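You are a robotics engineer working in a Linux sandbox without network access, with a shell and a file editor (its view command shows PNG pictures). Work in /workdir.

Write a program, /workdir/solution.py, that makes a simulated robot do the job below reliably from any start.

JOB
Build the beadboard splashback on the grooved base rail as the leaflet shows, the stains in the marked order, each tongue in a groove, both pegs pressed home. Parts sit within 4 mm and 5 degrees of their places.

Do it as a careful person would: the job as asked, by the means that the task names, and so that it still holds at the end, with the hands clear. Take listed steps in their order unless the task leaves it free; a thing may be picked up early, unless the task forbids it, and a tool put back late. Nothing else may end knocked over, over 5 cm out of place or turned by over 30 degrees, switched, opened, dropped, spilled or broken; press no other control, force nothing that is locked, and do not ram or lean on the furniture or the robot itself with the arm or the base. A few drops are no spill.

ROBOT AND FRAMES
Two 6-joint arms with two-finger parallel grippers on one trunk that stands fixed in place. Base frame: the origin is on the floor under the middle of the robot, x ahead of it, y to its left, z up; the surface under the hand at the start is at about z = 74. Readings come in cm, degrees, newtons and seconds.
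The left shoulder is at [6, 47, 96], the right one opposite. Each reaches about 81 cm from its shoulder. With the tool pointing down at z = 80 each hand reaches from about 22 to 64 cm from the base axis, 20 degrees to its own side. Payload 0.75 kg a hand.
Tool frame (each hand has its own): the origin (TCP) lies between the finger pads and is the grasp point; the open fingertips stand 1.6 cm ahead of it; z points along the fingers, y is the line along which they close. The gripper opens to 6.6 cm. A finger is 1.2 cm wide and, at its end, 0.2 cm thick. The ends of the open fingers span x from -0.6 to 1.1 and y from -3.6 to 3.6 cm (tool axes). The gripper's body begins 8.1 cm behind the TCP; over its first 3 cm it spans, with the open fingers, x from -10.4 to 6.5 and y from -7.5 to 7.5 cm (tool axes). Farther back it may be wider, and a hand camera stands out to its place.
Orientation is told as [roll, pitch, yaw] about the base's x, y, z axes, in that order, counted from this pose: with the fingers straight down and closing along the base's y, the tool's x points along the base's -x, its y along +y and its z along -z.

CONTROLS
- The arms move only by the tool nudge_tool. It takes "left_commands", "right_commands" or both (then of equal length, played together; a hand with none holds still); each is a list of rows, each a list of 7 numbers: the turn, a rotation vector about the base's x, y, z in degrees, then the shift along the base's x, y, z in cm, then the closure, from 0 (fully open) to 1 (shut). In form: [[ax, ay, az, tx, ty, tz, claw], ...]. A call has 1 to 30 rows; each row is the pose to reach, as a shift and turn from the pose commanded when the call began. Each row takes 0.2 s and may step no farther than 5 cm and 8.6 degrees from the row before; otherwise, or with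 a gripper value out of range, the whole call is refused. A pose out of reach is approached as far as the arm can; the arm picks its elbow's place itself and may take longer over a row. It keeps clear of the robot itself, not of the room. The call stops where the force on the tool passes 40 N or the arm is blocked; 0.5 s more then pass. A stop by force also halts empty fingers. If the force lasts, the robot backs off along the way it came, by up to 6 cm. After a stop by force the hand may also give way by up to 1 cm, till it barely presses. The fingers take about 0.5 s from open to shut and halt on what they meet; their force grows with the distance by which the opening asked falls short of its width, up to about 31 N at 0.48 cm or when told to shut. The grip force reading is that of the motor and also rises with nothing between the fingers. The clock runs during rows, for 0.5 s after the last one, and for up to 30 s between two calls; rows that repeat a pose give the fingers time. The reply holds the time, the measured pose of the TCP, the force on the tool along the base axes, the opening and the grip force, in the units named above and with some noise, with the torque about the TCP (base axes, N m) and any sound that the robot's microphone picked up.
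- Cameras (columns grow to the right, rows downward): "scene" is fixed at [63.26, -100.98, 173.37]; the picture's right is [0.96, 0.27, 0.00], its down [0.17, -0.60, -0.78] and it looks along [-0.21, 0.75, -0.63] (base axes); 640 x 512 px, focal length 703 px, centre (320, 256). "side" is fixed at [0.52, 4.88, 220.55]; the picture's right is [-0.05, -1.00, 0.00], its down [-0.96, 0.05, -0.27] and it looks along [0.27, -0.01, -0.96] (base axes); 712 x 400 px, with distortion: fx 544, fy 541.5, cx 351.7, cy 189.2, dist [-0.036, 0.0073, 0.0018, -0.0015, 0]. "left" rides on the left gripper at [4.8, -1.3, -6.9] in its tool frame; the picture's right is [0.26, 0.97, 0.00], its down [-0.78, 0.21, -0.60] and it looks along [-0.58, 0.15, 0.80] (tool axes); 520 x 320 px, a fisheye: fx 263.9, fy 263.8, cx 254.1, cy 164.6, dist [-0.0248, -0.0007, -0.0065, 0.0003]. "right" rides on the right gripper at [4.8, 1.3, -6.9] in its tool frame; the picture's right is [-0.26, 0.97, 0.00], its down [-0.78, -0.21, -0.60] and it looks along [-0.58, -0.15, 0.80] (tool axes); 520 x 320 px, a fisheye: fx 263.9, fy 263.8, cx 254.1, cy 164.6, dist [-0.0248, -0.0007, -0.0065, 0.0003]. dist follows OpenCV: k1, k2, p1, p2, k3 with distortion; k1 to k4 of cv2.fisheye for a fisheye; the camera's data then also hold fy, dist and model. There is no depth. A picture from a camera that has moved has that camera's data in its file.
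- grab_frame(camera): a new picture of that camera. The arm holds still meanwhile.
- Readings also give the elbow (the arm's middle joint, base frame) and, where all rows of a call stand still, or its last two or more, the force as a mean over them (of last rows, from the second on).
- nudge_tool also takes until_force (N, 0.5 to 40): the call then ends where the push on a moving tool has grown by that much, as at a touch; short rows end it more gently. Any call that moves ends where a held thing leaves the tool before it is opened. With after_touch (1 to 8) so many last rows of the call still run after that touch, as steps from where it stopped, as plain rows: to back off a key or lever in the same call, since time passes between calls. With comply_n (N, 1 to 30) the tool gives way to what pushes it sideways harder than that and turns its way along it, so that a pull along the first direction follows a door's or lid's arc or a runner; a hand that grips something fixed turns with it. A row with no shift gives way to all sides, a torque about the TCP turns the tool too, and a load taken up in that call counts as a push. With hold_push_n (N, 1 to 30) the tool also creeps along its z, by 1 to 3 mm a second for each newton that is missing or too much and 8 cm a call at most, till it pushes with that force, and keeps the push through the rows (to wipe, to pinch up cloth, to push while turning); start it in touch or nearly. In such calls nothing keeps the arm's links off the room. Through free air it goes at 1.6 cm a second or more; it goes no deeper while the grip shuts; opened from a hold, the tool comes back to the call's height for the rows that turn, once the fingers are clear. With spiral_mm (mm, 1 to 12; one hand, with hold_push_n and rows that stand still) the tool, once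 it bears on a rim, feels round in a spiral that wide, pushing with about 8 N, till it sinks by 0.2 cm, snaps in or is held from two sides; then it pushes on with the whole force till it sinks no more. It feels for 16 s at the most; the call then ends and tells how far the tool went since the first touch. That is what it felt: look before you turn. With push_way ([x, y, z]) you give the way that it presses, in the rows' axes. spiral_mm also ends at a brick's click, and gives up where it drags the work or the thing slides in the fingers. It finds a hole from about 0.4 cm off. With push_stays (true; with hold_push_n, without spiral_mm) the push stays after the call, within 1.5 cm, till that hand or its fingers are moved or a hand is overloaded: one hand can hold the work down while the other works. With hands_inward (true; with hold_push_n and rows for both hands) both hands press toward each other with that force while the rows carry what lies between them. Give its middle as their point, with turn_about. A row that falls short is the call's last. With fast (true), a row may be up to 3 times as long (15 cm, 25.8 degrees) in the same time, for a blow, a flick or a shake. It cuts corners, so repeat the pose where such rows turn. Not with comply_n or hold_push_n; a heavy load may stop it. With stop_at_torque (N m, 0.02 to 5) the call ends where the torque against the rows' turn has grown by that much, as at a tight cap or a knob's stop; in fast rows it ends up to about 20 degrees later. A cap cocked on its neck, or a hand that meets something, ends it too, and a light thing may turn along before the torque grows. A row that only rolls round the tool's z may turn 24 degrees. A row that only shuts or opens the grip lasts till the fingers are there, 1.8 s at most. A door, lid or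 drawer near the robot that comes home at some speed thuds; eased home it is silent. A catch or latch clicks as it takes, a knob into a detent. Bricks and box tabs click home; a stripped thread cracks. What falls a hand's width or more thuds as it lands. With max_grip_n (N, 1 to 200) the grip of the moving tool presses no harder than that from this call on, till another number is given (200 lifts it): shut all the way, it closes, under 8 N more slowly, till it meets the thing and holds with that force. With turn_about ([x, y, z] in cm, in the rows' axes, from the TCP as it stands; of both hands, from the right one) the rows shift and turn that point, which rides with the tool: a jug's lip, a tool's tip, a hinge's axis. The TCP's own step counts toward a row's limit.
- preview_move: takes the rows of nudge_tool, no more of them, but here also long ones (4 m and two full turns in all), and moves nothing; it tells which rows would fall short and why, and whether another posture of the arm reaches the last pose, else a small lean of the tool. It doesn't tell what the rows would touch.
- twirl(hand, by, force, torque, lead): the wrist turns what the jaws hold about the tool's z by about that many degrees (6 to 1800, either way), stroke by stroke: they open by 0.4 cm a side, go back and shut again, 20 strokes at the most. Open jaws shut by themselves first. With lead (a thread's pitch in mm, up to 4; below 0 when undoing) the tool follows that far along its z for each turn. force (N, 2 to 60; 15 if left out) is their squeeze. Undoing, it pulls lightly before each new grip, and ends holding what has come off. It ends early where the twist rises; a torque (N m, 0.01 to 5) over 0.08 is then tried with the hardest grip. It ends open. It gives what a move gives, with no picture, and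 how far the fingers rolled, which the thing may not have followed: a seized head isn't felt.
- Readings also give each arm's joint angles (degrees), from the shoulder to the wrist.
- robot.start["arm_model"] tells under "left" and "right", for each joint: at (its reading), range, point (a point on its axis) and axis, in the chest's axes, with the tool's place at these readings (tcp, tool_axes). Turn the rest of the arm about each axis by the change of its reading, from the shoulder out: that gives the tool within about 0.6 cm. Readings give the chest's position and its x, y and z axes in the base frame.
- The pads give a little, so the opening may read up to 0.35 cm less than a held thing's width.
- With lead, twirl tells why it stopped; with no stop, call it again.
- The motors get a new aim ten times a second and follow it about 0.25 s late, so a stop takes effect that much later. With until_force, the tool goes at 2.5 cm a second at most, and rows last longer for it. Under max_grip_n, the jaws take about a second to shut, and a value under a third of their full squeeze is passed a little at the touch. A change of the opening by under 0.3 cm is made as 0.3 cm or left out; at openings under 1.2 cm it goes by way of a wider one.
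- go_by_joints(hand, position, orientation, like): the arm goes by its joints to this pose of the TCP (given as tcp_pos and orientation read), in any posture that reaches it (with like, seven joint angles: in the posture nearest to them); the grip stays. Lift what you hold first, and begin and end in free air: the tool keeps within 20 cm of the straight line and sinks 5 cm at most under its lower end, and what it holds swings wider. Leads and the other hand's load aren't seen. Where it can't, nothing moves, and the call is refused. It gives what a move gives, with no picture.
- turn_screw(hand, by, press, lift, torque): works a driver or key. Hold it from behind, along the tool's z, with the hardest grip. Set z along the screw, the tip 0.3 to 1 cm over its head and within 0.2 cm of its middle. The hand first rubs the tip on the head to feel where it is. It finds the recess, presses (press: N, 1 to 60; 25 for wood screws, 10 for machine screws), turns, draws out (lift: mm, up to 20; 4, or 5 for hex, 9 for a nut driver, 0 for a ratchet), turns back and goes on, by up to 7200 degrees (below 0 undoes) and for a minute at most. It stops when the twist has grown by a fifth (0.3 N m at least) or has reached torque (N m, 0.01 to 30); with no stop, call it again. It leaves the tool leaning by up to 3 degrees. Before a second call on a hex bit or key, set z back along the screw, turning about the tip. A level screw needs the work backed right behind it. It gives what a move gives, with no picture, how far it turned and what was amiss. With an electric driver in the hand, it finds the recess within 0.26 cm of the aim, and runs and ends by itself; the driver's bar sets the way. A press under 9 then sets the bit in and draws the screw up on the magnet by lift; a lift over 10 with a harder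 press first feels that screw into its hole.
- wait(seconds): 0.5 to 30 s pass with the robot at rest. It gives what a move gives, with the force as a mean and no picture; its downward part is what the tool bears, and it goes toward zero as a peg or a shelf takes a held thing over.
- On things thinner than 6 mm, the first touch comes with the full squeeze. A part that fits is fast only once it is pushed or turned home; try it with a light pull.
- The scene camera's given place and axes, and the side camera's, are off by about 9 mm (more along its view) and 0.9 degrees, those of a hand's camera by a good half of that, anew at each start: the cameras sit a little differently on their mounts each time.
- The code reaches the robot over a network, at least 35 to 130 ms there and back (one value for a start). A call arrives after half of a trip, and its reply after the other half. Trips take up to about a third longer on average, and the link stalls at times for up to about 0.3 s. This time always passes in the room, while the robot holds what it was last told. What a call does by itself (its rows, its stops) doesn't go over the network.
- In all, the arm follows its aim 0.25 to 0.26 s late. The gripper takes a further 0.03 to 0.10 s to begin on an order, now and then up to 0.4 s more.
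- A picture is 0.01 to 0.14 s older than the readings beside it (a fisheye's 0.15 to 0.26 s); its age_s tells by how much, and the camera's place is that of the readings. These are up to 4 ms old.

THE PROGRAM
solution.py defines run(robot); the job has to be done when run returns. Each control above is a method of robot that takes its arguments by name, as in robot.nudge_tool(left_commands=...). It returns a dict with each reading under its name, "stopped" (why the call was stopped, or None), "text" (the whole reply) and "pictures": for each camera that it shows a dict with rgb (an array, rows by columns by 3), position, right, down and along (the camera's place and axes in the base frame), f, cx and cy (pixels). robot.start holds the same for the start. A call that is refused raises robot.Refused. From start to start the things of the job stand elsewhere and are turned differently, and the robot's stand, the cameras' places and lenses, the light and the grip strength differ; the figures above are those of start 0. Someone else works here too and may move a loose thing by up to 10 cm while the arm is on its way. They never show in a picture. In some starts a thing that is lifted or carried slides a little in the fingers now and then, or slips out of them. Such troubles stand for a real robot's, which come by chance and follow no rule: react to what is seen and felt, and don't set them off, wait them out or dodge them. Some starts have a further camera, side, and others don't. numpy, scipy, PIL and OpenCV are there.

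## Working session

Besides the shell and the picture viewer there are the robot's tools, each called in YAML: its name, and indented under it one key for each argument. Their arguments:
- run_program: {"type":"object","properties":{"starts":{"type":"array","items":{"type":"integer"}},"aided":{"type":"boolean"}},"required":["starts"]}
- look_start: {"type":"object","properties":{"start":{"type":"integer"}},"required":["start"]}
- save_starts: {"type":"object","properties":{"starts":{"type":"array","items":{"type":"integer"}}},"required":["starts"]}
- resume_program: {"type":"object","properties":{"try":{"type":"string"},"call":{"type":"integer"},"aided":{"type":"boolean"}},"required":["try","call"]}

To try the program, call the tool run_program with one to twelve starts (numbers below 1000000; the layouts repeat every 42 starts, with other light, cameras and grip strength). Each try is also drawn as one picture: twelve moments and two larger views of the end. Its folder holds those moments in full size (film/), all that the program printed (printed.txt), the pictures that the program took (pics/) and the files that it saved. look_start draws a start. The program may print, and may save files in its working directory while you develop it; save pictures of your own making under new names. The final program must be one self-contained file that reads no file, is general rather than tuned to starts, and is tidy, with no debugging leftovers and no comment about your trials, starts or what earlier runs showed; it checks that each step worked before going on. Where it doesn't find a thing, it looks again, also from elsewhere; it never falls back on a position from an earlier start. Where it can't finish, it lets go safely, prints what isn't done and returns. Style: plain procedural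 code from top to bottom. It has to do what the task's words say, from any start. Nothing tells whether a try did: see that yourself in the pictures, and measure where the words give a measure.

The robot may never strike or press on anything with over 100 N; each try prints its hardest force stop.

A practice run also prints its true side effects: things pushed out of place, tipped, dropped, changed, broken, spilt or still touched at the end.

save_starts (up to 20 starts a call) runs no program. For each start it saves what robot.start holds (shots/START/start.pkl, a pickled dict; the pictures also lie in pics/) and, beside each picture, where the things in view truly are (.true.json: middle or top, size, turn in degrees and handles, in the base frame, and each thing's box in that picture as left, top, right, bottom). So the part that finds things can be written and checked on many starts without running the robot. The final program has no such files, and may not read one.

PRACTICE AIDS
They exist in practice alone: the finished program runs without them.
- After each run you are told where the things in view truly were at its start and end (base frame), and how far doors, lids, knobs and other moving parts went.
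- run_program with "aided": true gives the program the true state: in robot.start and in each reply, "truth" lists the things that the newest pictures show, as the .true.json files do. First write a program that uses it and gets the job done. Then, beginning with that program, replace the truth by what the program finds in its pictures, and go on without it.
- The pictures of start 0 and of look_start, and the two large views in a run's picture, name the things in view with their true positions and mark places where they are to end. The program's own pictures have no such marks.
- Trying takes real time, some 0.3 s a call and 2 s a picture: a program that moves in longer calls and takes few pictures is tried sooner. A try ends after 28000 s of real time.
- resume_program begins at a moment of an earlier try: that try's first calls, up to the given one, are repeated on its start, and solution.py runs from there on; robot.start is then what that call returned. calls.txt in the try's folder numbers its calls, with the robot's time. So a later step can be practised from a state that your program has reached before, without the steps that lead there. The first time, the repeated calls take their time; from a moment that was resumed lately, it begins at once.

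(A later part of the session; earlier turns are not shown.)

```bash
cd /workdir; cat src/p8_find.py src/p9_plan.py
```

```text
# ---------------------------------------------------------------- finding things

def place_fixture(T):
    """Enters the rail and the racks, with a board in each slot of the racks, at T."""
    state.things = []
    state.fixture = add_thing("fixture", T, "fixed")
    for x, y in RACK_SLOTS:
        add_thing("board", in_panel(x, y, 8.5), "rack")


def find_fixture(pictures):
    """Finds the rail and the racks in the pictures of the fixed cameras, searching all of the table before the robot."""
    middle = shift(52, 0, TABLE) @ spin(2, -np.pi / 2)
    place_fixture(middle)
    shots = [make_shot(picture, grey_gains(picture["rgb"])) for picture in pictures]
    tops = np.concatenate([grid(np.arange(a[0] + 1, b[0], 1.7), np.arange(a[1] + 0.8, b[1], 1.4), [b[2]])
                           for a, b in SHAPES["fixture"].boxes])
    around = grid(np.arange(-46, 46.1, 1.7), np.arange(-25, 9.1, 1.7), [0])
    apart = np.min([np.maximum(a - around, around - b)[:, :2].max(1) for a, b in SHAPES["fixture"].boxes], 0)
    around = around[(apart > 0.8) & (apart < 5)]
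    probes = []
    for shot in shots:
        eye = shot.T[:3, 3]
        bare = around[np.isinf(first_hit(eye, apply(middle, around) - eye, state.things))]
        probes.append((shot, cv2.GaussianBlur(shot.wood, (0, 0), 1.5), np.r_[tops, bare],
                       np.r_[np.full(len(tops), 1 / len(tops)), np.full(len(bare), -1 / len(bare))]))
    best = np.zeros(3)
    for steps in ((np.arange(-20, 21, 2), np.arange(-24, 25, 2), np.arange(-15, 16, 5)),
                  (np.arange(-2, 2.1, 0.5), np.arange(-2, 2.1, 0.5), np.arange(-4, 4.1, 1))):
        guesses = best + grid(*steps)
        poses = middle @ spin(2, guesses[:, 2] * DEG)
        poses[:, :2, 3] += guesses[:, :2]
        scores = np.concatenate([sum(sample(wood, pixels(shot, apply(part, points))) @ signs
                                     for shot, wood, points, signs in probes)
                                 for part in np.array_split(poses, 16)])
        best = guesses[scores.argmax()]
    place_fixture(poses[scores.argmax()])
    fit_outline(shots[:1], state.fixture, state.fixture, spread_of(middle, (0.7, 0.7, 0.001), (0.001, 0.001, 1.5)))
    place_fixture(state.fixture.T)


CELL = 0.2
MAP_X, MAP_Y = np.arange(-54, 54, CELL), np.arange(-28, 42, CELL)
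POST_PRINT = [(-1.9, 1.9, -7.85, 5.35), (-1.2, 1.2, -8.85, 8.85)]
FOOTPRINTS = {"leaflet": [(-21, 21, 0, 12)], "cap": [(-26.5, 26.5, -1.8, 1.8)], "tongued post": POST_PRINT,
              "grooved post": POST_PRINT, "board": [(-2.3, 2.3, -8, 8)],
              "peg": [(-0.8, 0.8, -1.9, -0.7), (-0.35, 0.35, -0.7, 1.8)]}
LYING = spin(0, np.pi / 2)
ON_FACE = [shift(z=1.3) @ LYING @ spin(2, a) for a in (0, np.pi)]
ON_EDGE = [shift(z=1.8) @ LYING @ spin(2, a) for a in (np.pi / 2, -np.pi / 2)]
RESTING = {"cap": [shift(z=1.1)], "peg": [shift(z=0.8) @ LYING],
           "grooved post": [ON_FACE[0], ON_EDGE[0]], "tongued post": [T @ shift(-0.1) for T in ON_FACE] + ON_EDGE[:1],
           "board": [shift(z=-0.7) @ T for T in ON_FACE]}


def table_map(shots):
    """The table from above, just over its top: 1 where all pictures show some unknown thing, 0 where it is bare."""
    points = apply(state.fixture.T, grid(MAP_X, MAP_Y, [0.85]))
    filled, views = np.ones(len(points), np.float32), np.zeros(len(points))
    for shot in shots:
        uv = pixels(shot, points)
        seen = sample(shot.usable * ~cover(shot, obstacles(), 0.15), uv) > 0
        seen &= (points - shot.T[:3, 3]) @ shot.T[:3, 2] > 1
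        filled[seen] = np.minimum(filled, sample(shot.solid, uv))[seen]
        views += seen
    return np.minimum(filled, 0.3 + 0.35 * views).astype(np.float32).reshape(len(MAP_X), len(MAP_Y))


def likely_places(filled, kind, count):
    """The places and turns (with scores) at which the kind's footprint matches the map best."""
    prints = np.array(FOOTPRINTS[kind], float)
    half = int(np.hypot(abs(prints[:, :2]).max(), abs(prints[:, 2:]).max()) / CELL) + 7
    cells = grid(*2 * [np.arange(-half, half + 1) * CELL], [0])
    best, turns = np.full(filled.shape, -1.0), np.zeros(filled.shape)
    for turn in {"leaflet": np.arange(-45, 46, 3), "cap": np.arange(-90, 90, 2)}.get(kind, np.arange(0, 360, 5)) * DEG:
        x, y, _ = apply(spin(2, -turn), cells).T
        apart = np.min([np.maximum.reduce([x0 - x, x - x1, y0 - y, y - y1]) for x0, x1, y0, y1 in prints], 0)
        inside, ring = apart < -0.05, (apart > 0.15) & (apart < 0.9) & ((y < 8) | (kind != "leaflet"))
        kernel = (inside / inside.sum() - ring / ring.sum()).reshape(2 * half + 1, -1).astype(np.float32)
        scores = cv2.filter2D(filled, -1, kernel, borderType=cv2.BORDER_CONSTANT)
        turns[scores > best], best = turn, np.maximum(best, scores)
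    best[:, MAP_Y > (40 if kind == "leaflet" else 22)] = -1
    places = []
    for _ in range(count):
        i, j = np.unravel_index(best.argmax(), best.shape)
        places.append((in_panel(MAP_X[i], MAP_Y[j]) @ spin(2, turns[i, j]), best[i, j]))
        best[max(0, i - 12):i + 13, max(0, j - 12):j + 13] = -1
    return [(T, score) for T, score in places if score > 0.35]


def nearest_shots(shots, thing, count=6):
    """The closest pictures that show most of the thing."""
    points = apply(thing.T, thing.shape.skin)
    return sorted(shots, key=lambda s: norm(s.T[:3, 3] - thing.T[:3, 3]) / (in_view(s, points).mean() ** 2 + 0.01))[:count]


def find_on_table(shots, thing):
    """Looks in the pictures for a lost thing that lies on the table; tells whether it was found."""
    found = []
    for place, score in likely_places(table_map(shots), thing.kind, 3):
        for resting in [spin(2, turn) @ T for T in RESTING[thing.kind] for turn in (0, np.pi)]:
            thing.T = place @ resting
            doubt = spread_of(place, (0.25, 0.25, 0.03), (0.2, 0.2, 4 if thing.kind == "peg" else 1.2))
            fit = fit_outline(nearest_shots(shots, thing), thing, thing, doubt)
            found.append((fit.share + 0.3 * score, fit.share, thing.T))
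    _, share, T = max(found, key=lambda entry: entry[0], default=(0, 0, thing.T))
    if share > 0.45:
        thing.T, thing.where = T, "table"
    return share > 0.45


def best_view(shots, faces, subject):
    """The picture that shows one of the faces (points and normal) largest: pixels a square cm, picture, points seen."""
    views = []
    for shot in shots:
        eye = shot.T[:3, 3]
        for points, normal in faces:
            seen = in_view(shot, points) & (first_hit(eye, points - eye, obstacles(subject)) > 0.995)
            sizes = shot.lens["f"] ** 2 * ((eye - points) @ normal) / norm(eye - points, axis=1) ** 3
            views.append((sizes.mean() * seen.mean() ** 3, shot, points[seen]))
    return max(views, key=lambda view: view[0])


def clear_view(shots, faces, subject, toward):
    """A picture that shows one of the faces well, and the points seen; takes further pictures where there is none."""
    target = faces[0][0].mean(0)
    for aside in (0, -0.6, 0.6, None):
        size, shot, points = best_view(shots, faces, subject)
        if size > 12:
            return shot, points
        if aside is not None:
            shots.append(look_at(nearer_arm(target), target, np.add(toward, (aside, 0, 0)), 24, subject))
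    raise GiveUp("a stain cannot be seen")


def colour_at(shot, points):
    """Brightness, red to green and green to blue, as logarithms."""
    red, green, blue = np.log(np.median(sample(shot.rgb, pixels(shot, points)), 0) / shot.level + 0.02)
    return np.array([green, red - green, green - blue])


STAINS = {"bare": (0.65, 0.09, 0.18), "honey": (0.27, 0.35, 0.59), "walnut": (-0.4, 0.33, 0.25)}


def mark_colour(shots, index):
    """The colour of a mark on the rail's front, in the light in which the rail's own wood looks bare."""
    patch = apply(in_panel(board_x(index)), grid((-2.3, -0.6, -0.1, 0.4, 2.1), [-2.25], (2.2, 2.5, 2.8)))
    shot, points = clear_view(shots, [(patch, -state.fixture.T[:3, 1])], None, (0, -1, 0.9))
    on_mark = norm(points - patch.mean(0), axis=1) < 1
    return colour_at(shot, points[on_mark]) - colour_at(shot, points[~on_mark]) + STAINS["bare"]


def board_colour(shots, board):
    faces = [(apply(board.T, grid((-1.5, -0.2, 1), [0.6 * side], np.linspace(3.5, 7, 5))), side * board.T[:3, 1]) for side in (-1, 1)]
    return colour_at(*clear_view(shots, faces, board, (0, -0.6, 1)))


def match_stains(shots):
    """Gives each board the stain that it has, and returns the stains that the marks ask for, from left to right."""
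    boards, stains = things_of("board"), np.array(list(STAINS.values()))
    wanted, offered = (norm((np.array(colours)[:, None] - stains) * (weight, 1.5, 1.2), axis=2) ** 2 for colours, weight in (
        ([mark_colour(shots, index) for index in range(BOARD_COUNT)], 0.5), ([board_colour(shots, b) for b in boards], 0.25)))
    unlike = wanted[:, None] + offered[None]
    marks = []
    for mark, board in zip(*linear_sum_assignment(unlike.min(2))):
        boards[board].stain = list(STAINS)[unlike[mark, board].argmin()]
        marks.append(boards[board].stain)
    return marks


def groove_shade(shot, thing, side):
    """How much darker the middle of one narrow side (side is -1 or 1 along the thing's x) is than its lips."""
    edge, lip = -side * thing.shape.boxes[0, 0, 0], 0.7 * thing.shape.boxes[0, 1, 1]
    lines = np.array([apply(thing.T, grid([edge], [y], np.arange(-5, 7, 0.5))) for y in (-lip, lip, -0.1, 0, 0.1)])
    eye = shot.T[:3, 3]
    seen = in_view(shot, lines).all(0) & (first_hit(eye, lines[3] - eye, obstacles(thing)) > 1)
    light = np.log(sample(shot.features[..., 0], pixels(shot, lines)) + 10)
    return np.median((light[:2].min(0) - light[2:].min(0))[seen]) if seen.sum() > 5 else 0.0


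def find_hole(shots, near):
    """The middle of the dark hole in the cap's top, from the rays to it and from the frame near, where it should be."""
    steps = np.arange(-1.6, 1.61, 0.04)
    points = apply(near, grid(steps, steps, [0]))
    H = np.eye(3) / 0.25 ** 2
    g = H @ near[:3, 3]
    for shot in shots:
        seen = in_view(shot, points).astype(np.float32)
        grey = sample(shot.features[..., 0], pixels(shot, points))
        spot, around = (np.divide(*(cv2.GaussianBlur(image.reshape(len(steps), -1), (0, 0), size) + 1e-6
                                    for image in (seen * grey, seen))).ravel() for size in (4, 14))
        dark = seen * (1 - spot / around) * (norm(points - near[:3, 3], axis=1) < 1.1)
        if dark.max() > 0.1:
            ray = unit(points[dark.argmax()] - shot.T[:3, 3])
            across = (np.eye(3) - np.outer(ray, ray)) / 0.04 ** 2
            H, g = H + across, g + across @ shot.T[:3, 3]
    return np.linalg.solve(H, g)


# ---------------------------------------------------------------- choosing grasps

def grasps_at(centre, closing, thickness, tilts, bite, cost=0.0, turn=np.eye(4), spare=2.2):
    """Grasps that close along the x (0) or y (1) of the thing, turned by turn; at tilt 0 the fingers point down that z.

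    The fingertips go bite cm past centre, and open by spare cm more than the thickness.
    """
    square = shift(*centre) @ turn @ spin(2, (1 - closing) * np.pi / 2) @ spin(1, np.pi)
    return [Record(G=square @ spin(1, tilt * DEG) @ spin(2, flip) @ shift(-0.3, 0, bite - 1.6), thickness=thickness,
                   opening=min(thickness + spare, OPENING), cost=cost + 0.1 * abs(np.sin(tilt * DEG)))
            for tilt in tilts for flip in (0, np.pi)]


ROLLS = spin(2, np.arange(24) * 15 * DEG)
CAP_END_GRASPS = [grasp for x in (9, 13, 17, 19.5, 21, 24.5)
                  for grasp in grasps_at((x, 0, 0), 1, 3.6, np.r_[-50, -45, -40:41:10, 45, 50], 0.5, 0.03 * abs(x - 18), spare=1.8)]


def down_to_table(grasp, up, depth):
    """The grasp, moved along its fingers till the lower fingertip is just over a table that lies depth under the thing."""
    tips = apply(grasp.G, grid([-0.25, 0.9], np.array([-1, 1]) * (grasp.opening / 2 + 0.25), [1.6]))
    grasp.G = grasp.G @ shift(z=((tips @ up).min() + depth - 0.03) / -(grasp.G[:3, 2] @ up))
    return grasp


def make_grasps():
    fan, sides = np.arange(-90, 91, 15), np.r_[-135:-44:15, 45:136:15]
    grasps = {"board": grasps_at((-0.2, 0, 6.6), 1, 1.2, fan, 1.4) + grasps_at((-0.2, 0, -6.6), 1, 1.2, fan + 180, 1.4, 0.3)
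              + grasps_at((0, 0, 6.9), 0, 4.8, np.arange(-60, 61, 15), 1.1, 1.0, spare=1.2), "cap": [], "peg": []}
    for z in (-3, 1.5):
        grasps["board"] += grasps_at((-0.2, 0, z), 1, 1.2, sides, 1.2, 0.3) + grasps_at((0, 0, z), 0, 4.8, sides, 0.1, 1.0, spare=1.2)
    for kind, tongue in (("tongued post", 0.4), ("grooved post", 0.0)):
        grasps[kind] = grasps_at((0, 0, 6.6), 1, 2.6, fan, 1.2) + grasps_at((tongue / 2, 0, 6.6), 0, 3.6 + tongue, fan, 1.0, 0.4)
        for z in (-3.5, 0, 3):
            grasps[kind] += (grasps_at((0, 0, z), 1, 2.6, sides, 1.1, 0.1)
                             + grasps_at((tongue / 2, 0, z), 0, 3.6 + tongue, sides, 0.8, 0.3, spare=1.8))
        for z in (-1.5, 1.5):
            grasps[kind] += grasps_at((tongue / 2, 0, z), 0, 3.6 + tongue, sides[abs(abs(sides) - 90) < 40], -0.1, 2.0, spare=0.9)
    for x, roll in grid((-4, -2, 0, 2, 4), (-16, -8, 0, 8, 16)):
        grasps["cap"] += [down_to_table(grasp, UP, 0.9) for grasp in grasps_at(
            (x, 0, 0), 1, 3.6, np.arange(-40, 41, 10), 0.5, 0.08 * x * x + 0.07 * abs(roll), spin(0, roll * DEG), 1.6)]
    for askew, roll in grid((-30, -15, 0, 15, 30), (-12, -6, 0, 6, 12)):
        turn, cost = inv(LYING) @ spin(2, askew * DEG), 0.04 * abs(askew) + 0.012 * roll ** 2
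        found = grasps_at((0, 0, 1.3), 0, 1.7, np.arange(-40, 41, 10), 0.5, cost, turn @ spin(1, roll * DEG), 1.0 + abs(askew) / 50)
        if askew == roll == 0:
            found += grasps_at((0, 0, 0), 1, 3.8, np.arange(-40, 41, 10), 0.5, 0.8, turn, 1.0)
        grasps["peg"] += [down_to_table(grasp, (0, 1, 0), 0.8) for grasp in found]
    return grasps


GRASPS = make_grasps()
HEAD_GRASPS = [down_to_table(grasp, (0, 1, 0), 0.8) for roll in (-10, 0, 10) for tilt in np.arange(5, 41, 5)
               for grasp in grasps_at((0, 0, 1.3), 0, 1.6, (-tilt, tilt), 0.5, 0.06 * abs(roll) + 0.04 * max(25 - tilt, 0),
                                      inv(LYING) @ spin(1, roll * DEG), 1.1) if max(grasp.G[2, 0], grasp.G[2, 2]) < 0]
BACK_OFF = np.array([shift(z=-d) for d in (0, 1, 2.5, 4, 6)])
MEETINGS = np.array([pose(turn, at) for turn in Rotation.random(400, random_state=0).as_matrix()
                     for at in ((40, -7, 110), (40, 7, 110), (46, 0, 110))])


def stroke_costs(arm, tools, openings, things):
    """For rows of tool poses (ways by poses): how strained and cramped each way is; infinite if it cannot be gone."""
    u = solve(arm, tools)
    costs = np.where((abs(np.diff(u, axis=1)) < 50 * DEG).all((1, 2)), strain(u).max(1), np.inf)
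    for posture in arm.failed_at:
        costs += 0.8 * np.exp(-(np.nan_to_num(norm(u - posture, axis=2)).min(1) / (30 * DEG)) ** 2)
    costs[tools[:, 0, 2, 3] - 9 * tools[:, 0, 2, 2] < TABLE + 2] = np.inf
    for opening in np.unique(openings):
        good = np.nonzero(np.isfinite(costs) & (np.array(openings) == opening))[0]
        if len(good):
            least = clearance(arm, u[good].reshape(-1, 6), opening, things).reshape(len(good), -1).min(1)
            costs[good] += np.where(least > 0.15, 2 * np.maximum(0, 1 - least) ** 2, np.inf)
    return costs


def handling_costs(arm, thing, grasps, way, things=None):
    """What it takes, with each grasp, to close on or let go of the thing at way[0] and to move it along the way."""
    things = obstacles(thing) if things is None else things
    G = np.array([g.G for g in grasps])
    stand_in = Record(T=way[0], shape=thing.shape)
    costs = stroke_costs(arm, (way[0] @ G)[:, None] @ BACK_OFF, [g.opening for g in grasps], things + [stand_in])
    good = np.nonzero(np.isfinite(costs))[0]
    if len(good):
        costs[good] = np.maximum(costs[good], stroke_costs(arm, way[None] @ G[good, None],
                                                           [grasps[k].thickness for k in good], things))
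    return costs + [g.cost for g in grasps]


def reach_costs(arm, grasps, poses):
    """How well the arm reaches each grasp (rows) with the thing at each of the poses (columns)."""
    return np.array([strain(joints_for(arm, tools)) + 0.4 * (1 + tools[:, 2, 2]) ** 2 for tools in (poses @ g.G for g in grasps)])


def sharing_costs(giver, grasp, taker, grasps, margin):
    """How close the giver's hand, holding with grasp, comes to the taker's with each of its grasps."""
    balls = hand_balls(taker, 5.5)
    hands = np.array([g.G for g in grasps])[:, None] @ BACK_OFF[::4]
    givers = [Record(T=grasp.G @ back, shape=hand_shape(giver, grasp.opening)) for back in BACK_OFF[::4]]
    least = room(apply(hands, balls[:, :3]).reshape(len(grasps), -1, 3), np.tile(balls[:, 3], 2), givers)
    return np.where(least > margin, 2 + 0.5 * (AMPLE - least) + 6 * np.maximum(0, 1 - least), np.inf) + [g.cost for g in grasps]


def handover_costs(giver, grasp, reach, plan, level, margin=1.0):
    """Costs (the taker's grasps by meeting places) of going on after a handover from this grasp."""
    taker = other(giver)
    onward = plan.onward[level][taker.name]
    good = np.nonzero(np.isfinite(onward))[0]
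    costs = np.full((len(onward), len(MEETINGS)), np.inf)
    if len(good) and np.isfinite(reach).any():
        sharing = sharing_costs(giver, grasp, taker, [plan.grasps[k] for k in good], margin)
        costs[good] = (onward[good] + sharing)[:, None] + plan.reach[taker.name][good] + reach
    return costs


def way_costs(arm, thing, grasps, plan):
    return np.array([handling_costs(arm, thing, grasps, way) + extra for way, extra in zip(plan.ways, plan.extras)])


def make_plan(thing, ways, extras, grasps=None):
    """What it takes, for each arm and grasp, to bring the thing in by the best of several ways.

    A way is a row of the thing's poses from its end back; extras are the ways' own costs. Entry n of onward
    holds the costs with up to n handovers; with a list of grasps given, there are none.
    """
    plan = Record(grasps=grasps or GRASPS[thing.kind], ways=ways, extras=extras, reach={}, levels=1 if grasps else 3)
    plan.onward = [{arm.name: way_costs(arm, thing, plan.grasps, plan).min(0) for arm in state.arms}]
    return plan


def allow_handovers(plan, count):
    """Extends the plan to so many handovers."""
    plan.reach = plan.reach or {arm.name: reach_costs(arm, plan.grasps, MEETINGS) for arm in state.arms}
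    while len(plan.onward) <= count:
        level = len(plan.onward) - 1
        plan.onward.append({arm.name: np.minimum(plan.onward[level][arm.name], [
            handover_costs(arm, g, reach, plan, level).min() for g, reach in zip(plan.grasps, plan.reach[arm.name])])
            for arm in state.arms})


def raised(T, heights=(0, 2, 4.5)):
    return np.array([shift(z=height) @ T for height in heights])


def choose_pick(thing, plan):
    """The arm and the grasp with which to pick the thing up."""
    picks = {arm.name: handling_costs(arm, thing, plan.grasps, raised(thing.T)) for arm in state.arms}
    for level in range(plan.levels):
        if level:
            allow_handovers(plan, level)
        totals = np.array([picks[arm.name] + plan.onward[level][arm.name] for arm in state.arms])
        if totals.min() < (np.inf if level == plan.levels - 1 else 4.5 + 4 * level):
            k, g = np.unravel_index(totals.argmin(), totals.shape)
            return state.arms[k], plan.grasps[g]
    raise Setback(f"no grasp brings the {thing.kind} to its place")


def choose_poke(face, half, past, leans, stroke, things):
    """An arm, a pose in which its shut fingertips touch a face that is to be pushed along its z, and the cost.

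    The face has the half sizes half; the tips reach past cm beyond its middle and start stroke cm before it.
    """
    tips = np.concatenate([grid(np.linspace(low, high, 4), np.linspace(-thick, thick, 5), [z]) for z in np.arange(-1.5, 1.7, 0.1)
                           for low, high, thick in [(0.36 * z - 0.68, 1.05 - 0.25 * z, 0.93 - 0.43 * z)]])
    angles = grid(np.arange(0, 360, 15), leans, np.arange(0, 360, 30)) * DEG
    tools = spin(2, angles[:, 0]) @ spin(1, angles[:, 1]) @ spin(2, angles[:, 2]) @ shift(-0.25, 0, past - 1.6)
    points = apply(tools, tips)
    tools[:, 2, 3] -= np.where((abs(points[..., :2]) < half).all(2), points[..., 2], -9).max(1)
    strokes = np.stack([face @ shift(z=-back) @ tools for back in (stroke, stroke / 2, 0, -0.5)], 1)
    costs = np.array([stroke_costs(arm, strokes, np.zeros(len(tools)), things) + 0.6 * angles[:, 1] ** 2
                      + np.minimum(strain(solve(arm, face @ shift(z=2.5) @ tools)), 3) for arm in state.arms])
    k, best = np.unravel_index(costs.argmin(), costs.shape)
    return state.arms[k], strokes[best, 2], costs.min()
```

```bash
cd /workdir; cat src/pa_handle.py src/pc_main.py
```

```text
# ---------------------------------------------------------------- picking up and handing over

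PEG_DIP = 0.3


def refit(shots, thing, doubts, enough=0.8):
    """Fits the thing to the pictures, with ever wider doubts about its pose, and tells how well the best one fits."""
    before, best = thing.T, (0.3, thing.T)
    for doubt in doubts:
        thing.T = before
        share = fit_outline(shots, thing, thing, doubt).share
        if share > best[0] + 0.05:
            best = (share, thing.T)
        if share > enough:
            break
    thing.T = best[1]
    return best[0] if best[1] is not before else 0.0


def turn_to_fit(shots, post, doubt):
    """Fits the tongued post with its tongue on either side, keeps the better, and tells whether that is the other side."""
    fits = []
    for T in (post.T, post.T @ shift(0.2) @ spin(2, np.pi)):
        post.T = T
        fits.append((fit_outline(shots, post, post, doubt).share, post.T))
    turned = fits[1][0] > fits[0][0]
    post.T = fits[int(turned)][1]
    return turned


def confirm(shots, thing, doubts):
    """Fits the thing to the pictures once more; it is a setback if it, or anything else, has left its place on the table."""
    if thing.where != "lost" and refit(shots, thing, doubts) < 0.55 and thing.where == "table" and not thing.stayed:
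        thing.where = "lost"
    if lost_things() and thing.where != "hand":
        raise Setback(f"the {lost_things()[0].kind} is no longer where it was")


def seat_in_fingers(arm, thing, grasp):
    """Notes that the arm holds the thing, squared up and centred by the pads."""
    now = inv(tool_pose(arm)) @ thing.T
    now = twist(np.r_[0, 0, 0, np.cross(now[:3, :3] @ grasp.G[:3, 1], [0, 1, 0])]) @ now
    now[1, 3] = inv(grasp.G)[1, 3]
    arm.held, arm.grip, arm.grasp, thing.where = thing, now, grasp, "hand"
    thing.T = tool_pose(arm) @ arm.grip


def holders():
    return [arm for arm in state.arms if arm.held]


def holding(arm):
    """The grasp with which the arm truly holds its thing."""
    return Record(**{**vars(arm.grasp), "G": inv(arm.grip)})


def close_on(arms, thing, grasps, doubts):
    """Comes up to the thing, looks at it once more, and grips it."""
    for arm, grasp in zip(arms, grasps):
        set_fingers([arm], min(arm.opening, grasp.opening))
        travel(arm, solve(arm, thing.T @ grasp.G @ BACK_OFF[-1]))
        set_fingers([arm], grasp.opening)
    confirm([take_shot(arm) for arm in arms], thing, doubts)
    straight(arms, [thing.T @ grasp.G @ BACK_OFF[-2] for grasp in grasps], 1.5)
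    straight(arms, [shift(z=-PEG_DIP * (thing.kind == "peg")) @ thing.T @ grasp.G for grasp in grasps], 0.7)
    set_fingers(arms, 0)
    if any(not -0.5 < arm.width - grasp.thickness < 0.3 for arm, grasp in zip(arms, grasps)):
        back_off(arms, grasps[0].opening)
        raise Setback(f"the fingers missed the {thing.kind}")
    seen = thing.T
    for arm, grasp in zip(arms, grasps):
        below_table = min(gap(tool_pose(arm), seen @ grasp.G)[2], 0) * (thing.kind == "peg")
        thing.T = shift(z=below_table) @ seen
        seat_in_fingers(arm, thing, grasp)


def back_off(arms, opening):
    """Opens the fingers and draws them back."""
    for arm in arms:
        arm.held = None
    set_fingers(arms, opening)
    straight(arms, [aimed_pose(arm) @ BACK_OFF[-1] for arm in arms], 1.5)


def let_go(arms, where):
    arms[0].held.where = where
    back_off(arms, arms[0].grasp.opening)


def lying_doubts(thing):
    """How a thing may lie on the table otherwise than thought: a little, or having been shifted."""
    turns = (3, 3, 10) if thing.kind == "peg" else (0.1, 0.1, 3)
    return [spread_of(np.eye(4), (size, size, 0.02), np.multiply(turns, (1, 1, size + 0.3))) for size in (0.3, 1.0)]


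def pick_up(arms, thing, grasps):
    standing = [spread_of(np.eye(4), (0.2, 0.2, 0.02), (0.7, 0.7, 1))]
    close_on(arms, thing, grasps, lying_doubts(thing) if thing.where == "table" else standing)
    straight(arms, [shift(z=4.5) @ aimed_pose(arm) for arm in arms], 1.2)


def grip_doubts(arm):
    """How the thing may sit otherwise than thought: a little, or having slid."""
    sizes = ((0.15, 5), (0.3, 16)) if arm.held.kind == "peg" else ((0.25, 2), (0.6, 6), (1.2, 14))
    return [spread_about(tool_pose(arm) @ shift(z=1), (slide, 0.05, slide), (0.5, turn, 1), arm.held) for slide, turn in sizes]


def measure_grip(arms, shots):
    """Finds from pictures how the thing sits in the fingers, and tells whether they showed it."""
    thing = arms[0].held
    share = refit(shots, thing, grip_doubts(arms[0]))
    for arm in arms:
        arm.grip = inv(tool_pose(arm)) @ thing.T
    return share > 0


def choose_meeting(giver, plan, level, to_beat):
    """The taker's grasp and the giver's joint readings for a handover, with at most level more to follow; or None."""
    thing, taker, held = giver.held, other(giver), holding(giver)
    allow_handovers(plan, level)
    costs = handover_costs(giver, held, reach_costs(giver, [held], MEETINGS)[0], plan, level, 0.2)
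    costs[costs >= to_beat] = np.inf
    costs += 0.05 * np.argsort(np.argsort(costs, 1), 1)
    for best in np.argsort(costs, axis=None)[:min(600, np.isfinite(costs).sum())]:
        g, m = np.unravel_index(best, costs.shape)
        grasp, meeting = plan.grasps[g], MEETINGS[m]
        giving, taking = solve(giver, meeting @ held.G @ BACK_OFF), solve(taker, meeting @ grasp.G @ BACK_OFF)
        if not np.isfinite(strain(np.r_[giving, taking])).all():
            continue
        posed = Record(**{**vars(giver), "joints": giving[0]})
        if (free_way(giver, giving[:1]).min() > 2 and clearance(giver, giving, OPENING, obstacles(thing)).min() > 2
                and clearance(taker, taking, grasp.opening, obstacles(thing) + body_of(posed)).min() > 0.3):
            return grasp, giving[0]
    return None


def hand_over(giver, grasp, joints):
    """Holds the thing out at these joint readings, and has the other hand take it with this grasp."""
    travel(giver, joints)
    measure_grip([giver], [take_shot(giver)])
    close_on([other(giver)], giver.held, [grasp], grip_doubts(giver))
    back_off([giver], giver.grasp.opening)
    rest(giver)


def fetch(thing, plan):
    """Gets the thing into a hand that can bring it in; returns that arm and the best way in for it."""
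    if thing.where != "hand":
        make_room(thing)
        arm, grasp = choose_pick(thing, plan)
        rest(other(arm))
        pick_up([arm], thing, [grasp])
    for left in range(plan.levels)[::-1]:
        arm = holders()[0]
        costs = way_costs(arm, thing, [holding(arm)], plan)
        meeting = choose_meeting(arm, plan, left - 1, costs.min() - 1) if left and costs.min() > 5 else None
        if meeting is None:
            break
        hand_over(arm, *meeting)
    if np.isinf(costs.min()):
        raise Setback(f"the {thing.kind} cannot be brought in as it is held")
    return arm, plan.ways[costs.argmin()]


def carry_to(arm, T):
    travel(arm, solve(arm, T @ inv(arm.grip)))


def move_thing(arms, T, pace=1.0, touching=False):
    return straight(arms, [T @ inv(arm.grip) for arm in arms], pace, touching)


# ---------------------------------------------------------------- the job

TRIES = 10


def look_closely(thing, toward):
    """A close picture of a lying thing from the side that toward (in the base's axes) points to."""
    shot = look_at(nearer_arm(thing.T[:3, 3]), thing.T[:3, 3], state.fixture.T[:3, :3].T @ toward, 18, thing)
    confirm([shot], thing, lying_doubts(thing))
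    return shot


def settle_groove(thing):
    """Looks for the groove in the narrow sides of a lying post or board, turns its pose to suit, and tells if it saw one."""
    front = -np.sign(thing.T[:3, 0] @ (1, 0, -2))
    for side in (front, -front):
        seen = groove_shade(look_closely(thing, side * thing.T[:3, 0] + 1.1 * UP), thing, side) > 0.15
        if seen:
            break
    thing.T = thing.T @ spin(2, np.pi * (side > 0))
    return seen


def settle_tongue(post):
    """Turns the pose of the lying tongued post so that the tongue is on the side where pictures from above show it."""
    along = post.T[:3, 2]
    turn_to_fit([look_closely(post, UP + slant * along) for slant in (-0.5, 0.1)], post, lying_doubts(post)[0])


def seats_under(thing):
    """The places in the racks and the panel, close to where the thing was last, in which it may have come to stand."""
    x = (inv(state.fixture.T) @ thing.T)[0, 3]
    turned = spin(2, np.pi * (thing.T[:3, 0] @ state.fixture.T[:3, 0] < 0))
    seat = {"board": in_panel(x, 0, SLOT_FLOOR + 8), "cap": in_panel(0, 0, CAP_TOP - 1.1),
            "peg": in_panel(np.sign(x) * POST_X, 0, CAP_TOP)}.get(thing.kind, in_panel(np.sign(x) * POST_X, 0, POST_Z))
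    seats = [(seat, "panel")] + [(slot, "rack") for slot in free_slots() if thing.kind == "board"]
    return [(T @ turned, where) for T, where in seats if norm((T - thing.T)[:2, 3]) < 3 and thing.T[2, 2] > 0.9]


def search(thing):
    """Finds a lost thing: standing or lying around where it was last seen, else anywhere on the table."""
    last = thing.T[:3, 3] * (1, 1, 0) + TABLE * UP
    arm = nearer_arm(last)
    for thing.T, thing.where in seats_under(thing):
        distance = 14 if thing.kind == "peg" else 22
        shots = [look_at(arm, thing.T[:3, 3], (aside, -1, 0.7), distance, thing) for aside in (-0.4, 0.4)]
        if refit(shots, thing, standing_doubts(thing, thing.T)) > 0.55:
            return
        thing.where = "lost"
    rest(other(arm))
    shots = [look_at(arm, last, toward, 30) for toward in ((-0.6, -0.3, 1), (0.6, -0.3, 1), (0, 0.3, 1))]
    if not find_on_table(shots, thing) and not find_on_table(shots + look_over_table(), thing):
        raise Setback(f"the {thing.kind} is nowhere to be seen")
    thing.stayed = norm(thing.T[:2, 3] - last[:2]) < 0.5
    if thing.kind in ("grooved post", "board"):
        settle_groove(thing)
    if thing.kind == "tongued post":
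        settle_tongue(thing)


def release_slipped():
    """Where a grip has given way: counts its thing as lost, and takes the opened hands up and away from it."""
    arms = holders()
    if any(abs(arm.width - arm.grasp.thickness + 0.1) > 0.5 for arm in arms):
        arms[0].held.where = "lost"
        for arm in arms:
            arm.held = None
        set_fingers(arms, arms[0].grasp.opening)
        straight(arms, [shift(z=3) @ aimed_pose(arm) @ BACK_OFF[2] for arm in arms], touching=True)


def recover(afresh):
    """After a setback: finds what is lost, and takes the free hands aside; if afresh, a held thing is put down first."""
    release_slipped()
    for lost in lost_things():
        search(lost)
    if afresh and len(holders()) == 1:
        set_aside(holders()[0].held)
    for arm in state.arms:
        if not arm.held:
            rest(arm)


def attempt(action, thing, *details):
    """Does one step of the job with a thing, beginning it anew after a setback."""
    for tried in range(TRIES):
        try:
            if tried or lost_things():
                recover(afresh=tried % 3 == 2)
            result = action(thing, *details)
            for arm in state.arms:
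                arm.failed_at.clear()
            return result
        except (Setback, ValueError, state.robot.Refused) as setback:
            reason = str(setback)
            for arm in state.arms:
                arm.failed_at.append(arm.joints)
            if thing.where == "table":
                thing.where = "lost"
    raise GiveUp(reason)


def take_stock():
    """Finds everything on the table, and returns the stains that the rail's marks ask for."""
    pictures = state.robot.start["pictures"]
    find_fixture([pictures[name] for name in ("scene", "side") if name in pictures])
    shots = survey()
    for place, score in likely_places(table_map(shots), "leaflet", 1):
        add_thing("leaflet", place @ spin(0, -30 * DEG), "fixed")
    for kind in ("cap", "grooved post", "grooved post", "peg", "peg"):
        find_on_table(shots, add_thing(kind, in_panel(0, -12), "lost"))
    marks = match_stains(shots)
    posts = sorted(things_of("grooved post"), key=lambda post: post.T[1, 3])
    tongued = next((mate for post, mate in zip(posts, posts[::-1]) if attempt(settle_groove, post)), None)
    if tongued is None:
        raise GiveUp("neither post shows a groove")
    tongued.kind, tongued.shape = "tongued post", SHAPES["tongued post"]
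    attempt(settle_tongue, tongued)
    return marks


def next_board(stain, index):
    """The board of this stain that is handiest for this place: from the rack on its side, from the front."""
    boards = [board for board in things_of("board") if board.where == "rack" and board.stain == stain]
    if not boards:
        raise GiveUp(f"there is no {stain} board left")
    return min(boards, key=lambda board: abs(board.T[1, 3] - in_panel(board_x(index))[1, 3]) + board.T[0, 3])


def ready_cap(cap):
    """Brings the cap to the front of the rail, if the standing panel would keep the hands from it."""
    if cap.where == "hand" or cap_grasps(cap, cap_way(cap.T), once_built(cap))[1] > 8:
        park_cap(cap)


def ready_peg(peg):
    """Brings the peg to the front of the rail, if the standing panel would keep the hands from it."""
    lying = peg.where == "table"
    if lying and pick_costs(peg, once_built(peg)).min() < 1.5 and (inv(state.fixture.T) @ peg.T)[1, 3] < 0:
        return
    if lying and pick_costs(peg, obstacles(peg)).min() >= 4:
        board = min((each for each in things_of("board") if each.where == "rack"),
                    key=lambda each: abs(each.T[1, 3] - 3 * peg.T[1, 3]) + 2 * each.T[0, 3])
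        attempt(sweep_peg, board, peg)
        if board.where != "rack":
            attempt(rack_again, board)
    park_peg(peg)


def build(open_steps):
    """Builds the splashback in the leaflet's order, striking each step off the list once it is checked."""
    marks = take_stock()
    cap = things_of("cap")[0]
    state.things.sort(key=lambda thing: -thing.T[1, 3])
    attempt(ready_cap, cap)
    for peg in things_of("peg"):
        attempt(ready_peg, peg)
    attempt(stand_post, things_of("tongued post")[0], -1)
    open_steps.pop(0)
    for index, stain in enumerate(marks):
        attempt(set_board, next_board(stain, index), index)
        open_steps.pop(0)
    attempt(stand_post, things_of("grooved post")[0], 1)
    open_steps.pop(0)
    attempt(put_cap, cap)
    open_steps.pop(0)
    for peg in things_of("peg"):
        attempt(set_peg, peg)
        open_steps.pop(0)


def free_hands():
    """Puts down whatever is still held: in a proper place if that can be done, else straight below."""
    try:
        release_slipped()
        if len(holders()) == 1:
            set_aside(holders()[0].held)
    finally:
        if holders():
            put_down(holders())


def as_far_as_possible(action, *details):
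    """Does something, and returns what kept it from being finished, if anything did."""
    try:
        action(*details)
    except Exception as reason:
        return str(reason) or type(reason).__name__
    return None


def run(robot):
    state.robot = robot
    state.things = []
    state.arms = [make_arm(robot.start, name) for name in ("left", "right")]
    for arm in state.arms:
        begin_calibration(arm, robot.start["pictures"][arm.name])
    open_steps = ["left post", *(f"board {n + 1}" for n in range(BOARD_COUNT)), "right post", "cap", "left peg", "right peg"]
    reason = as_far_as_possible(build, open_steps)
    print(f"Not done: {', '.join(open_steps)} ({reason})." if reason else "The splashback is built.")
    as_far_as_possible(free_hands)
    as_far_as_possible(set_fingers, state.arms, OPENING)
    for arm in state.arms:
        if as_far_as_possible(rest, arm):
            print(f"The {arm.name} arm could not be taken aside.")
```

```bash
cd /workdir; sed -n 1,290p src/pb_fit.py
```

```text
# ---------------------------------------------------------------- putting parts in

def off_place(T, goal):
    """How far T is from goal: sideways, in height, and in degrees."""
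    v = gap(T, goal)
    return norm(v[:2]), v[2], norm(v[3:]) / DEG


def watch(arm, target, distance=24.0):
    """A picture by the other hand's camera of what this arm works on."""
    return look_at(other(arm), target, (0.5 * arm.side, -0.9, 0.4), distance, arm.held)


def follow(arms, way, allowed=0.6):
    """Takes the held thing along a way in, and tells whether nothing held it back by more than is allowed."""
    for T in way[-2::-1]:
        reply = move_thing(arms, T, 0.45, touching=True)
        if reply["stopped"] or max(gap(tool_pose(arm) @ arm.grip, T)[2] for arm in arms) > allowed:
            return False
    return True


def hold_over(arm, way):
    """Takes the held thing to the start of its way in, once both cameras have shown how it sits in the fingers."""
    carry_to(arm, way[-1])
    own = take_shot(arm)
    if not measure_grip([arm], [own, watch(arm, arm.held.T[:3, 3] - 3 * UP)]):
        raise Setback(f"the cameras do not show the {arm.held.kind} in the hand")
    move_thing([arm], way[-1])


def lower_in(arm, way, where="panel"):
    """Brings the held thing in along the way, under the other hand's camera, and lets go of it once it stands."""
    thing = arm.held
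    for aside in (0, 0, 0.17, -0.17, 0.35, -0.35):
        hold_over(arm, way)
        follow([arm], shift(*aside * state.fixture.T[:3, 1]) @ way)
        measure_grip([arm], [take_shot(other(arm))])
        sideways, height, turn = off_place(thing.T, way[0])
        if height < 1.0 and sideways < 1.2 and turn < 8:
            let_go([arm], where)
            return
        straight([arm], [shift(z=way[-1, 2, 3] - thing.T[2, 3]) @ aimed_pose(arm)], 0.7)
    raise Setback(f"the {thing.kind} does not go in")


def standing_doubts(thing, seat):
    """How a part that stands in a seat may lean or be shifted."""
    foot = seat @ shift(z=thing.shape.boxes[:, 0, 2].min())
    return [spread_about(foot, (size, 0.05, 0.5 * size), (3 * size, 4 * size, size), thing) for size in (0.25, 0.8)]


def inspect(thing, goal, shots):
    """Finds in the pictures how a part stands that should be at goal, and tells how far it is from there."""
    if not refit(shots, thing, standing_doubts(thing, goal)):
        thing.where = "lost"
        raise Setback(f"the {thing.kind} is not to be seen in its place")
    return off_place(thing.T, goal)


def make_way(arm, tools):
    """Takes the other arm aside if it stands near any of these poses of the tool."""
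    path = solve(arm, tools)
    if (clearance(arm, path, arm.width, body_of(other(arm))) < clearance(arm, path, arm.width, [])).any():
        rest(other(arm))


def come_up(arm, T, way, run_up):
    """Takes the shut fingertips along way till they are just short of the pose T, and tells by how much they stay behind."""
    start, end = shift(*-run_up * way) @ T, shift(*-0.8 * way) @ T
    set_fingers([arm], 0)
    make_way(arm, between(start, shift(*2 * way) @ T))
    travel(arm, solve(arm, start))
    straight([arm], [end], 0.7, touching=True)
    return gap(end, tool_pose(arm))[:3] @ way


def press_down(thing, point, force):
    """Presses straight down on a level face of the thing, which is to end at point; returns the arm that did."""
    arm, T, cost = choose_poke(shift(*point) @ spin(0, np.pi), (0.6, 0.6), 0, (0, 15, 30, 45), 3, obstacles(thing))
    if np.isinf(cost):
        raise Setback(f"no fingertip reaches the {thing.kind}")
    come_up(arm, T, -UP, 3)
    for share in (0.4, 0.7, 1, 1):
        u = solve(arm, shift(z=max(gap(tool_pose(arm), T)[2] - 0.4, 0)) @ T)
        wrench = -share * force * np.r_[UP, np.cross(1.6 * T[:3, 2], UP)]
        if glide([arm], [[u + wrench @ jacobian(arm, u) / STIFFNESS]], 0.4, touching=True)["stopped"]:
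            break
    straight([arm], [shift(z=3) @ T])
    return arm


def rub_in(arm, T, way, press, rub):
    """Presses the fingertips along way to press cm beyond the pose T, while they rub to and fro by rub."""
    depths = np.linspace(-0.8, press, 29)[1:]
    sways = np.sin(np.arange(28) * np.pi / 4) * (depths > 0)
    path = solve(arm, np.array([shift(*depth * way + sway * rub) @ T for depth, sway in zip(depths, sways)]))
    send([arm], [path[np.isfinite(strain(path))]], True)


def stands_in_mortise(post, goal):
    sideways, height, turn = off_place(post.T, goal)
    return post.where == "panel" and sideways < 0.4 and height < 0.3 and turn < 3


def stand_post(post, side):
    """Stands a post in its mortise; the second one leans out as it goes in, to take the last tongue from below."""
    goal = in_panel(side * POST_X, 0, POST_Z)
    if not stands_in_mortise(post, goal):
        stations = ((0, -0.2, 0), (0, 2.4, 0), (0, 3.9, 0), (0, 6.5, 0)) if side < 0 else (
            (0, -0.2, 0), (0, 1, 0), (-0.1, 2.1, 0), (0, 2.2, 6), (0, 3.9, 6), (1.0, 6.5, 6))
        way = np.array([goal @ shift(x, 0, height - 8.85) @ spin(1, lean * DEG) @ shift(z=8.85) for x, height, lean in stations])
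        arm, way = fetch(post, make_plan(post, [way], [0]))
        lower_in(arm, way)
        post.T = goal
        inspect(post, goal, [take_shot(other(arm))])
    if not stands_in_mortise(post, goal):
        raise Setback(f"the {post.kind} does not stand upright in its mortise")
    post.T = goal


def stands_in_slot(board):
    T = inv(state.fixture.T) @ board.T
    return board.where == "panel" and abs(T[1, 3]) < 0.7 and T[2, 3] < SLOT_FLOOR + 8.9 and T[2, 2] > 0.98


def push_board(board, goal, press, rub):
    """Pushes a board along the slot, low on its tongue, to goal or as near as one arm reaches; returns that arm."""
    along = goal[:3, 0]
    space = max(gap(board.T, goal)[:3] @ along, 0)
    for short in np.arange(0, max(space - 1, 0.1), 2):
        end, run_up = goal @ shift(short), space - short + 1.7
        face = end @ shift(2.4, 0, RAIL_TOP - SLOT_FLOOR - 6.3) @ spin(1, -np.pi / 2)
        pushed = Record(T=end @ shift(-1.0), shape=board.shape)
        arm, T, cost = choose_poke(face, (1.2, 0.25), 0.7, (0, 20, 35, 50, 65, 80, 95), run_up, obstacles(board) + [pushed])
        if np.isfinite(cost):
            behind = come_up(arm, T, -along, run_up)
            if behind < 1.5 and not short:
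                rub_in(arm, T, -along, press, rub * goal[:3, 1])
            behind = max(gap(T, tool_pose(arm))[:3] @ -along, 0)
            board.T = end @ shift(behind)
            straight([arm], [shift(*(behind + 2.5) * along) @ T])
            if behind > 2:
                raise Setback("a board jams in the slot")
            return arm
    raise Setback("no fingertip reaches the board")


def set_board(board, index):
    """Stands the board in the rail's slot, clear of the last one, and pushes it onto that one's tongue."""
    goal = in_panel(board_x(index), 0, SLOT_FLOOR + 8)
    if not stands_in_slot(board):
        gaps = [1.4] + [space for space in (3, 6, 10, 15) if board_x(index) + space < 21.5]
        ways = [np.array([goal @ shift(space + x, 0, height) for x, height in ((0, -0.1), (0, 0.9), (0, 2.3), (1, 5))])
                for space in gaps]
        lower_in(*fetch(board, make_plan(board, ways, 0.15 * np.array(gaps))))
    for press, rub, allowed in ((2.4, 0.5, 0.18), (2.8, 0.8, 0.22), (3.2, 0.4, 0.27)):
        arm = push_board(board, goal, press, rub)
        sideways, height, turn = inspect(board, goal, [look_at(arm, board.T[:3, 3], (0.1, -1, 0.45), 22, board)])
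        if sideways < allowed and height < 0.3 and turn < 2:
            board.T = goal
            return
    raise Setback("a board does not go onto the tongue")


def cap_grasps(cap, way, things):
    """A grasp near its own end of the cap for each arm, for taking it along the way, and their cost."""
    grasps, total = [], 0
    for arm in state.arms:
        end = spin(2, np.pi * (arm.side * way[0, 1, 0] < 0))
        choice = [Record(**{**vars(g), "G": end @ g.G}) for g in CAP_END_GRASPS]
        costs = handling_costs(arm, cap, choice, way, things) + handling_costs(arm, cap, choice, way[:-3:-1], things)
        grasps.append(choice[costs.argmin()])
        total += costs.min()
    return grasps, total


def cap_way(T):
    """The cap's poses from T, straight up and over the panel, down to its place."""
    goal = in_panel(0, 0, CAP_TOP - 1.1)
    goal = goal @ spin(2, np.pi * (T[:3, 0] @ goal[:3, 0] < 0))
    over = shift(z=3.5) @ goal
    up = shift(z=over[2, 3] - T[2, 3]) @ T
    return np.r_[between(T, up, 6), between(up, over, 6), [goal]]


def take_cap(cap):
    """Picks the cap up with both hands; lays it ready first where it has to."""
    if cap.where == "hand" or np.isinf(cap_grasps(cap, cap_way(cap.T), obstacles(cap))[1]):
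        park_cap(cap)
    grasps, cost = cap_grasps(cap, cap_way(cap.T), obstacles(cap))
    if np.isinf(cost):
        raise Setback("the hands cannot bring the cap to its place")
    for arm in state.arms:
        rest(arm)
    pick_up(state.arms, cap, grasps)


def lower_cap(cap):
    """Lowers the groove of the cap, held by both hands, over the posts and the boards."""
    arms = state.arms
    over, goal = cap_way(cap.T)[-2:]
    move_thing(arms, shift(z=over[2, 3] - cap.T[2, 3]) @ cap.T, 2)
    for aside in (0, 0.15, -0.15, 0.3, -0.3):
        move_thing(arms, over, 1.5)
        refit([take_shot(arm) for arm in arms], cap, [spread_of(cap.T, (size, 0.15, size), (1, 2 * size, 0.3)) for size in (0.3, 0.8)])
        for arm in arms:
            arm.grip = inv(tool_pose(arm)) @ cap.T
        if follow(arms, shift(*aside * goal[:3, 1]) @ raised(goal, (-0.3, 0.3, 1.5, 3.5))):
            break
    move_thing(arms, goal, 0.4, touching=True)
    let_go(arms, "panel")
    cap.T = goal


def put_cap(cap):
    """Puts the cap on the posts and sees that it sits down on both."""
    if not all(arm.held for arm in state.arms):
        take_cap(cap)
    lower_cap(cap)
    goal = cap.T
    for _ in range(3):
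        inspect(cap, goal, [look_at(arm, in_panel(-20 * arm.side, 0, CAP_TOP)[:3, 3], (-0.3 * arm.side, -1, 0.4), 20, cap)
                            for arm in state.arms])
        ends = apply(cap.T, [(-20, 0, 1.1), (20, 0, 1.1)])
        if ends[:, 2].max() < TABLE + CAP_TOP + 0.25 and off_place(cap.T, goal)[0] < 0.35:
            return
        press_down(cap, ends[ends[:, 2].argmax()], 18)
    raise Setback("the cap does not sit down on the posts")


PEG_TIP = (0, 0, -1.9)


def arm_for(peg):
    return state.arms[things_of("peg")[1] is peg]


def hole_of(arm):
    return in_panel(-arm.side * POST_X, 0, CAP_TOP)


def insertions(arm):
    return [raised(hole_of(arm) @ roll, (0.5, 3.1)) for roll in ROLLS]


def peg_costs(arm, peg, things):
    """For each grasp of the head: what it takes the arm to bring the peg into its own hole."""
    return np.min([handling_costs(arm, peg, HEAD_GRASPS, way, things) for way in insertions(arm)], 0)


def take_peg(peg, arm):
    """Picks the peg up by its head so that the arm can set it; lays it ready first where it has to."""
    inserting = peg_costs(arm, peg, obstacles(peg))
    if (inserting + handling_costs(arm, peg, HEAD_GRASPS, raised(peg.T))).min() > 4:
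        park_peg(peg)
    costs = inserting + handling_costs(arm, peg, HEAD_GRASPS, raised(peg.T))
    if np.isinf(costs.min()):
        raise Setback("no grasp brings the peg to its hole")
    rest(other(arm))
    pick_up([arm], peg, [HEAD_GRASPS[costs.argmin()]])


def measure_peg(arm, shot):
    """Finds from the hand's own picture how the peg sits in the fingers, also if it has been turned far in them."""
    peg, fits = arm.held, []
    before = peg.T
    axis = before[:3, :3].T @ tool_pose(arm)[:3, 1]
    for turn in (0, -15, 15, -30, 30, -45, 45, -65, 65):
        peg.T = before @ shift(z=1.3) @ twist(np.r_[0, 0, 0, turn * DEG * axis]) @ shift(z=-1.3)
        doubt = spread_about(tool_pose(arm) @ shift(z=1), (0.2, 0.08, 0.2), (1.5, 5, 1), peg)
        fit = fit_outline([shot], peg, peg, doubt)
        fits.append((fit.share * min(fit.length / 30, 1), peg.T))
        if fits[-1][0] > 0.8:
            break
    share, peg.T = max(fits, key=lambda entry: entry[0])
    if share < 0.45:
        peg.T = before
        raise Setback("the camera does not show the peg in the hand")
    arm.grip = inv(tool_pose(arm)) @ peg.T


def sight_hole(peg, arm):
    """Holds the peg upright over the arm's own hole, and returns the pose in which it would be home in it."""
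    for _ in range(4):
        arm, way = fetch(peg, make_plan(peg, insertions(arm), np.zeros(len(ROLLS)), [holding(arm)]))
        carry_to(arm, way[-1])
        measure_peg(arm, take_shot(arm))
        if off_place(peg.T, way[-1])[2] < 6:
            break
```

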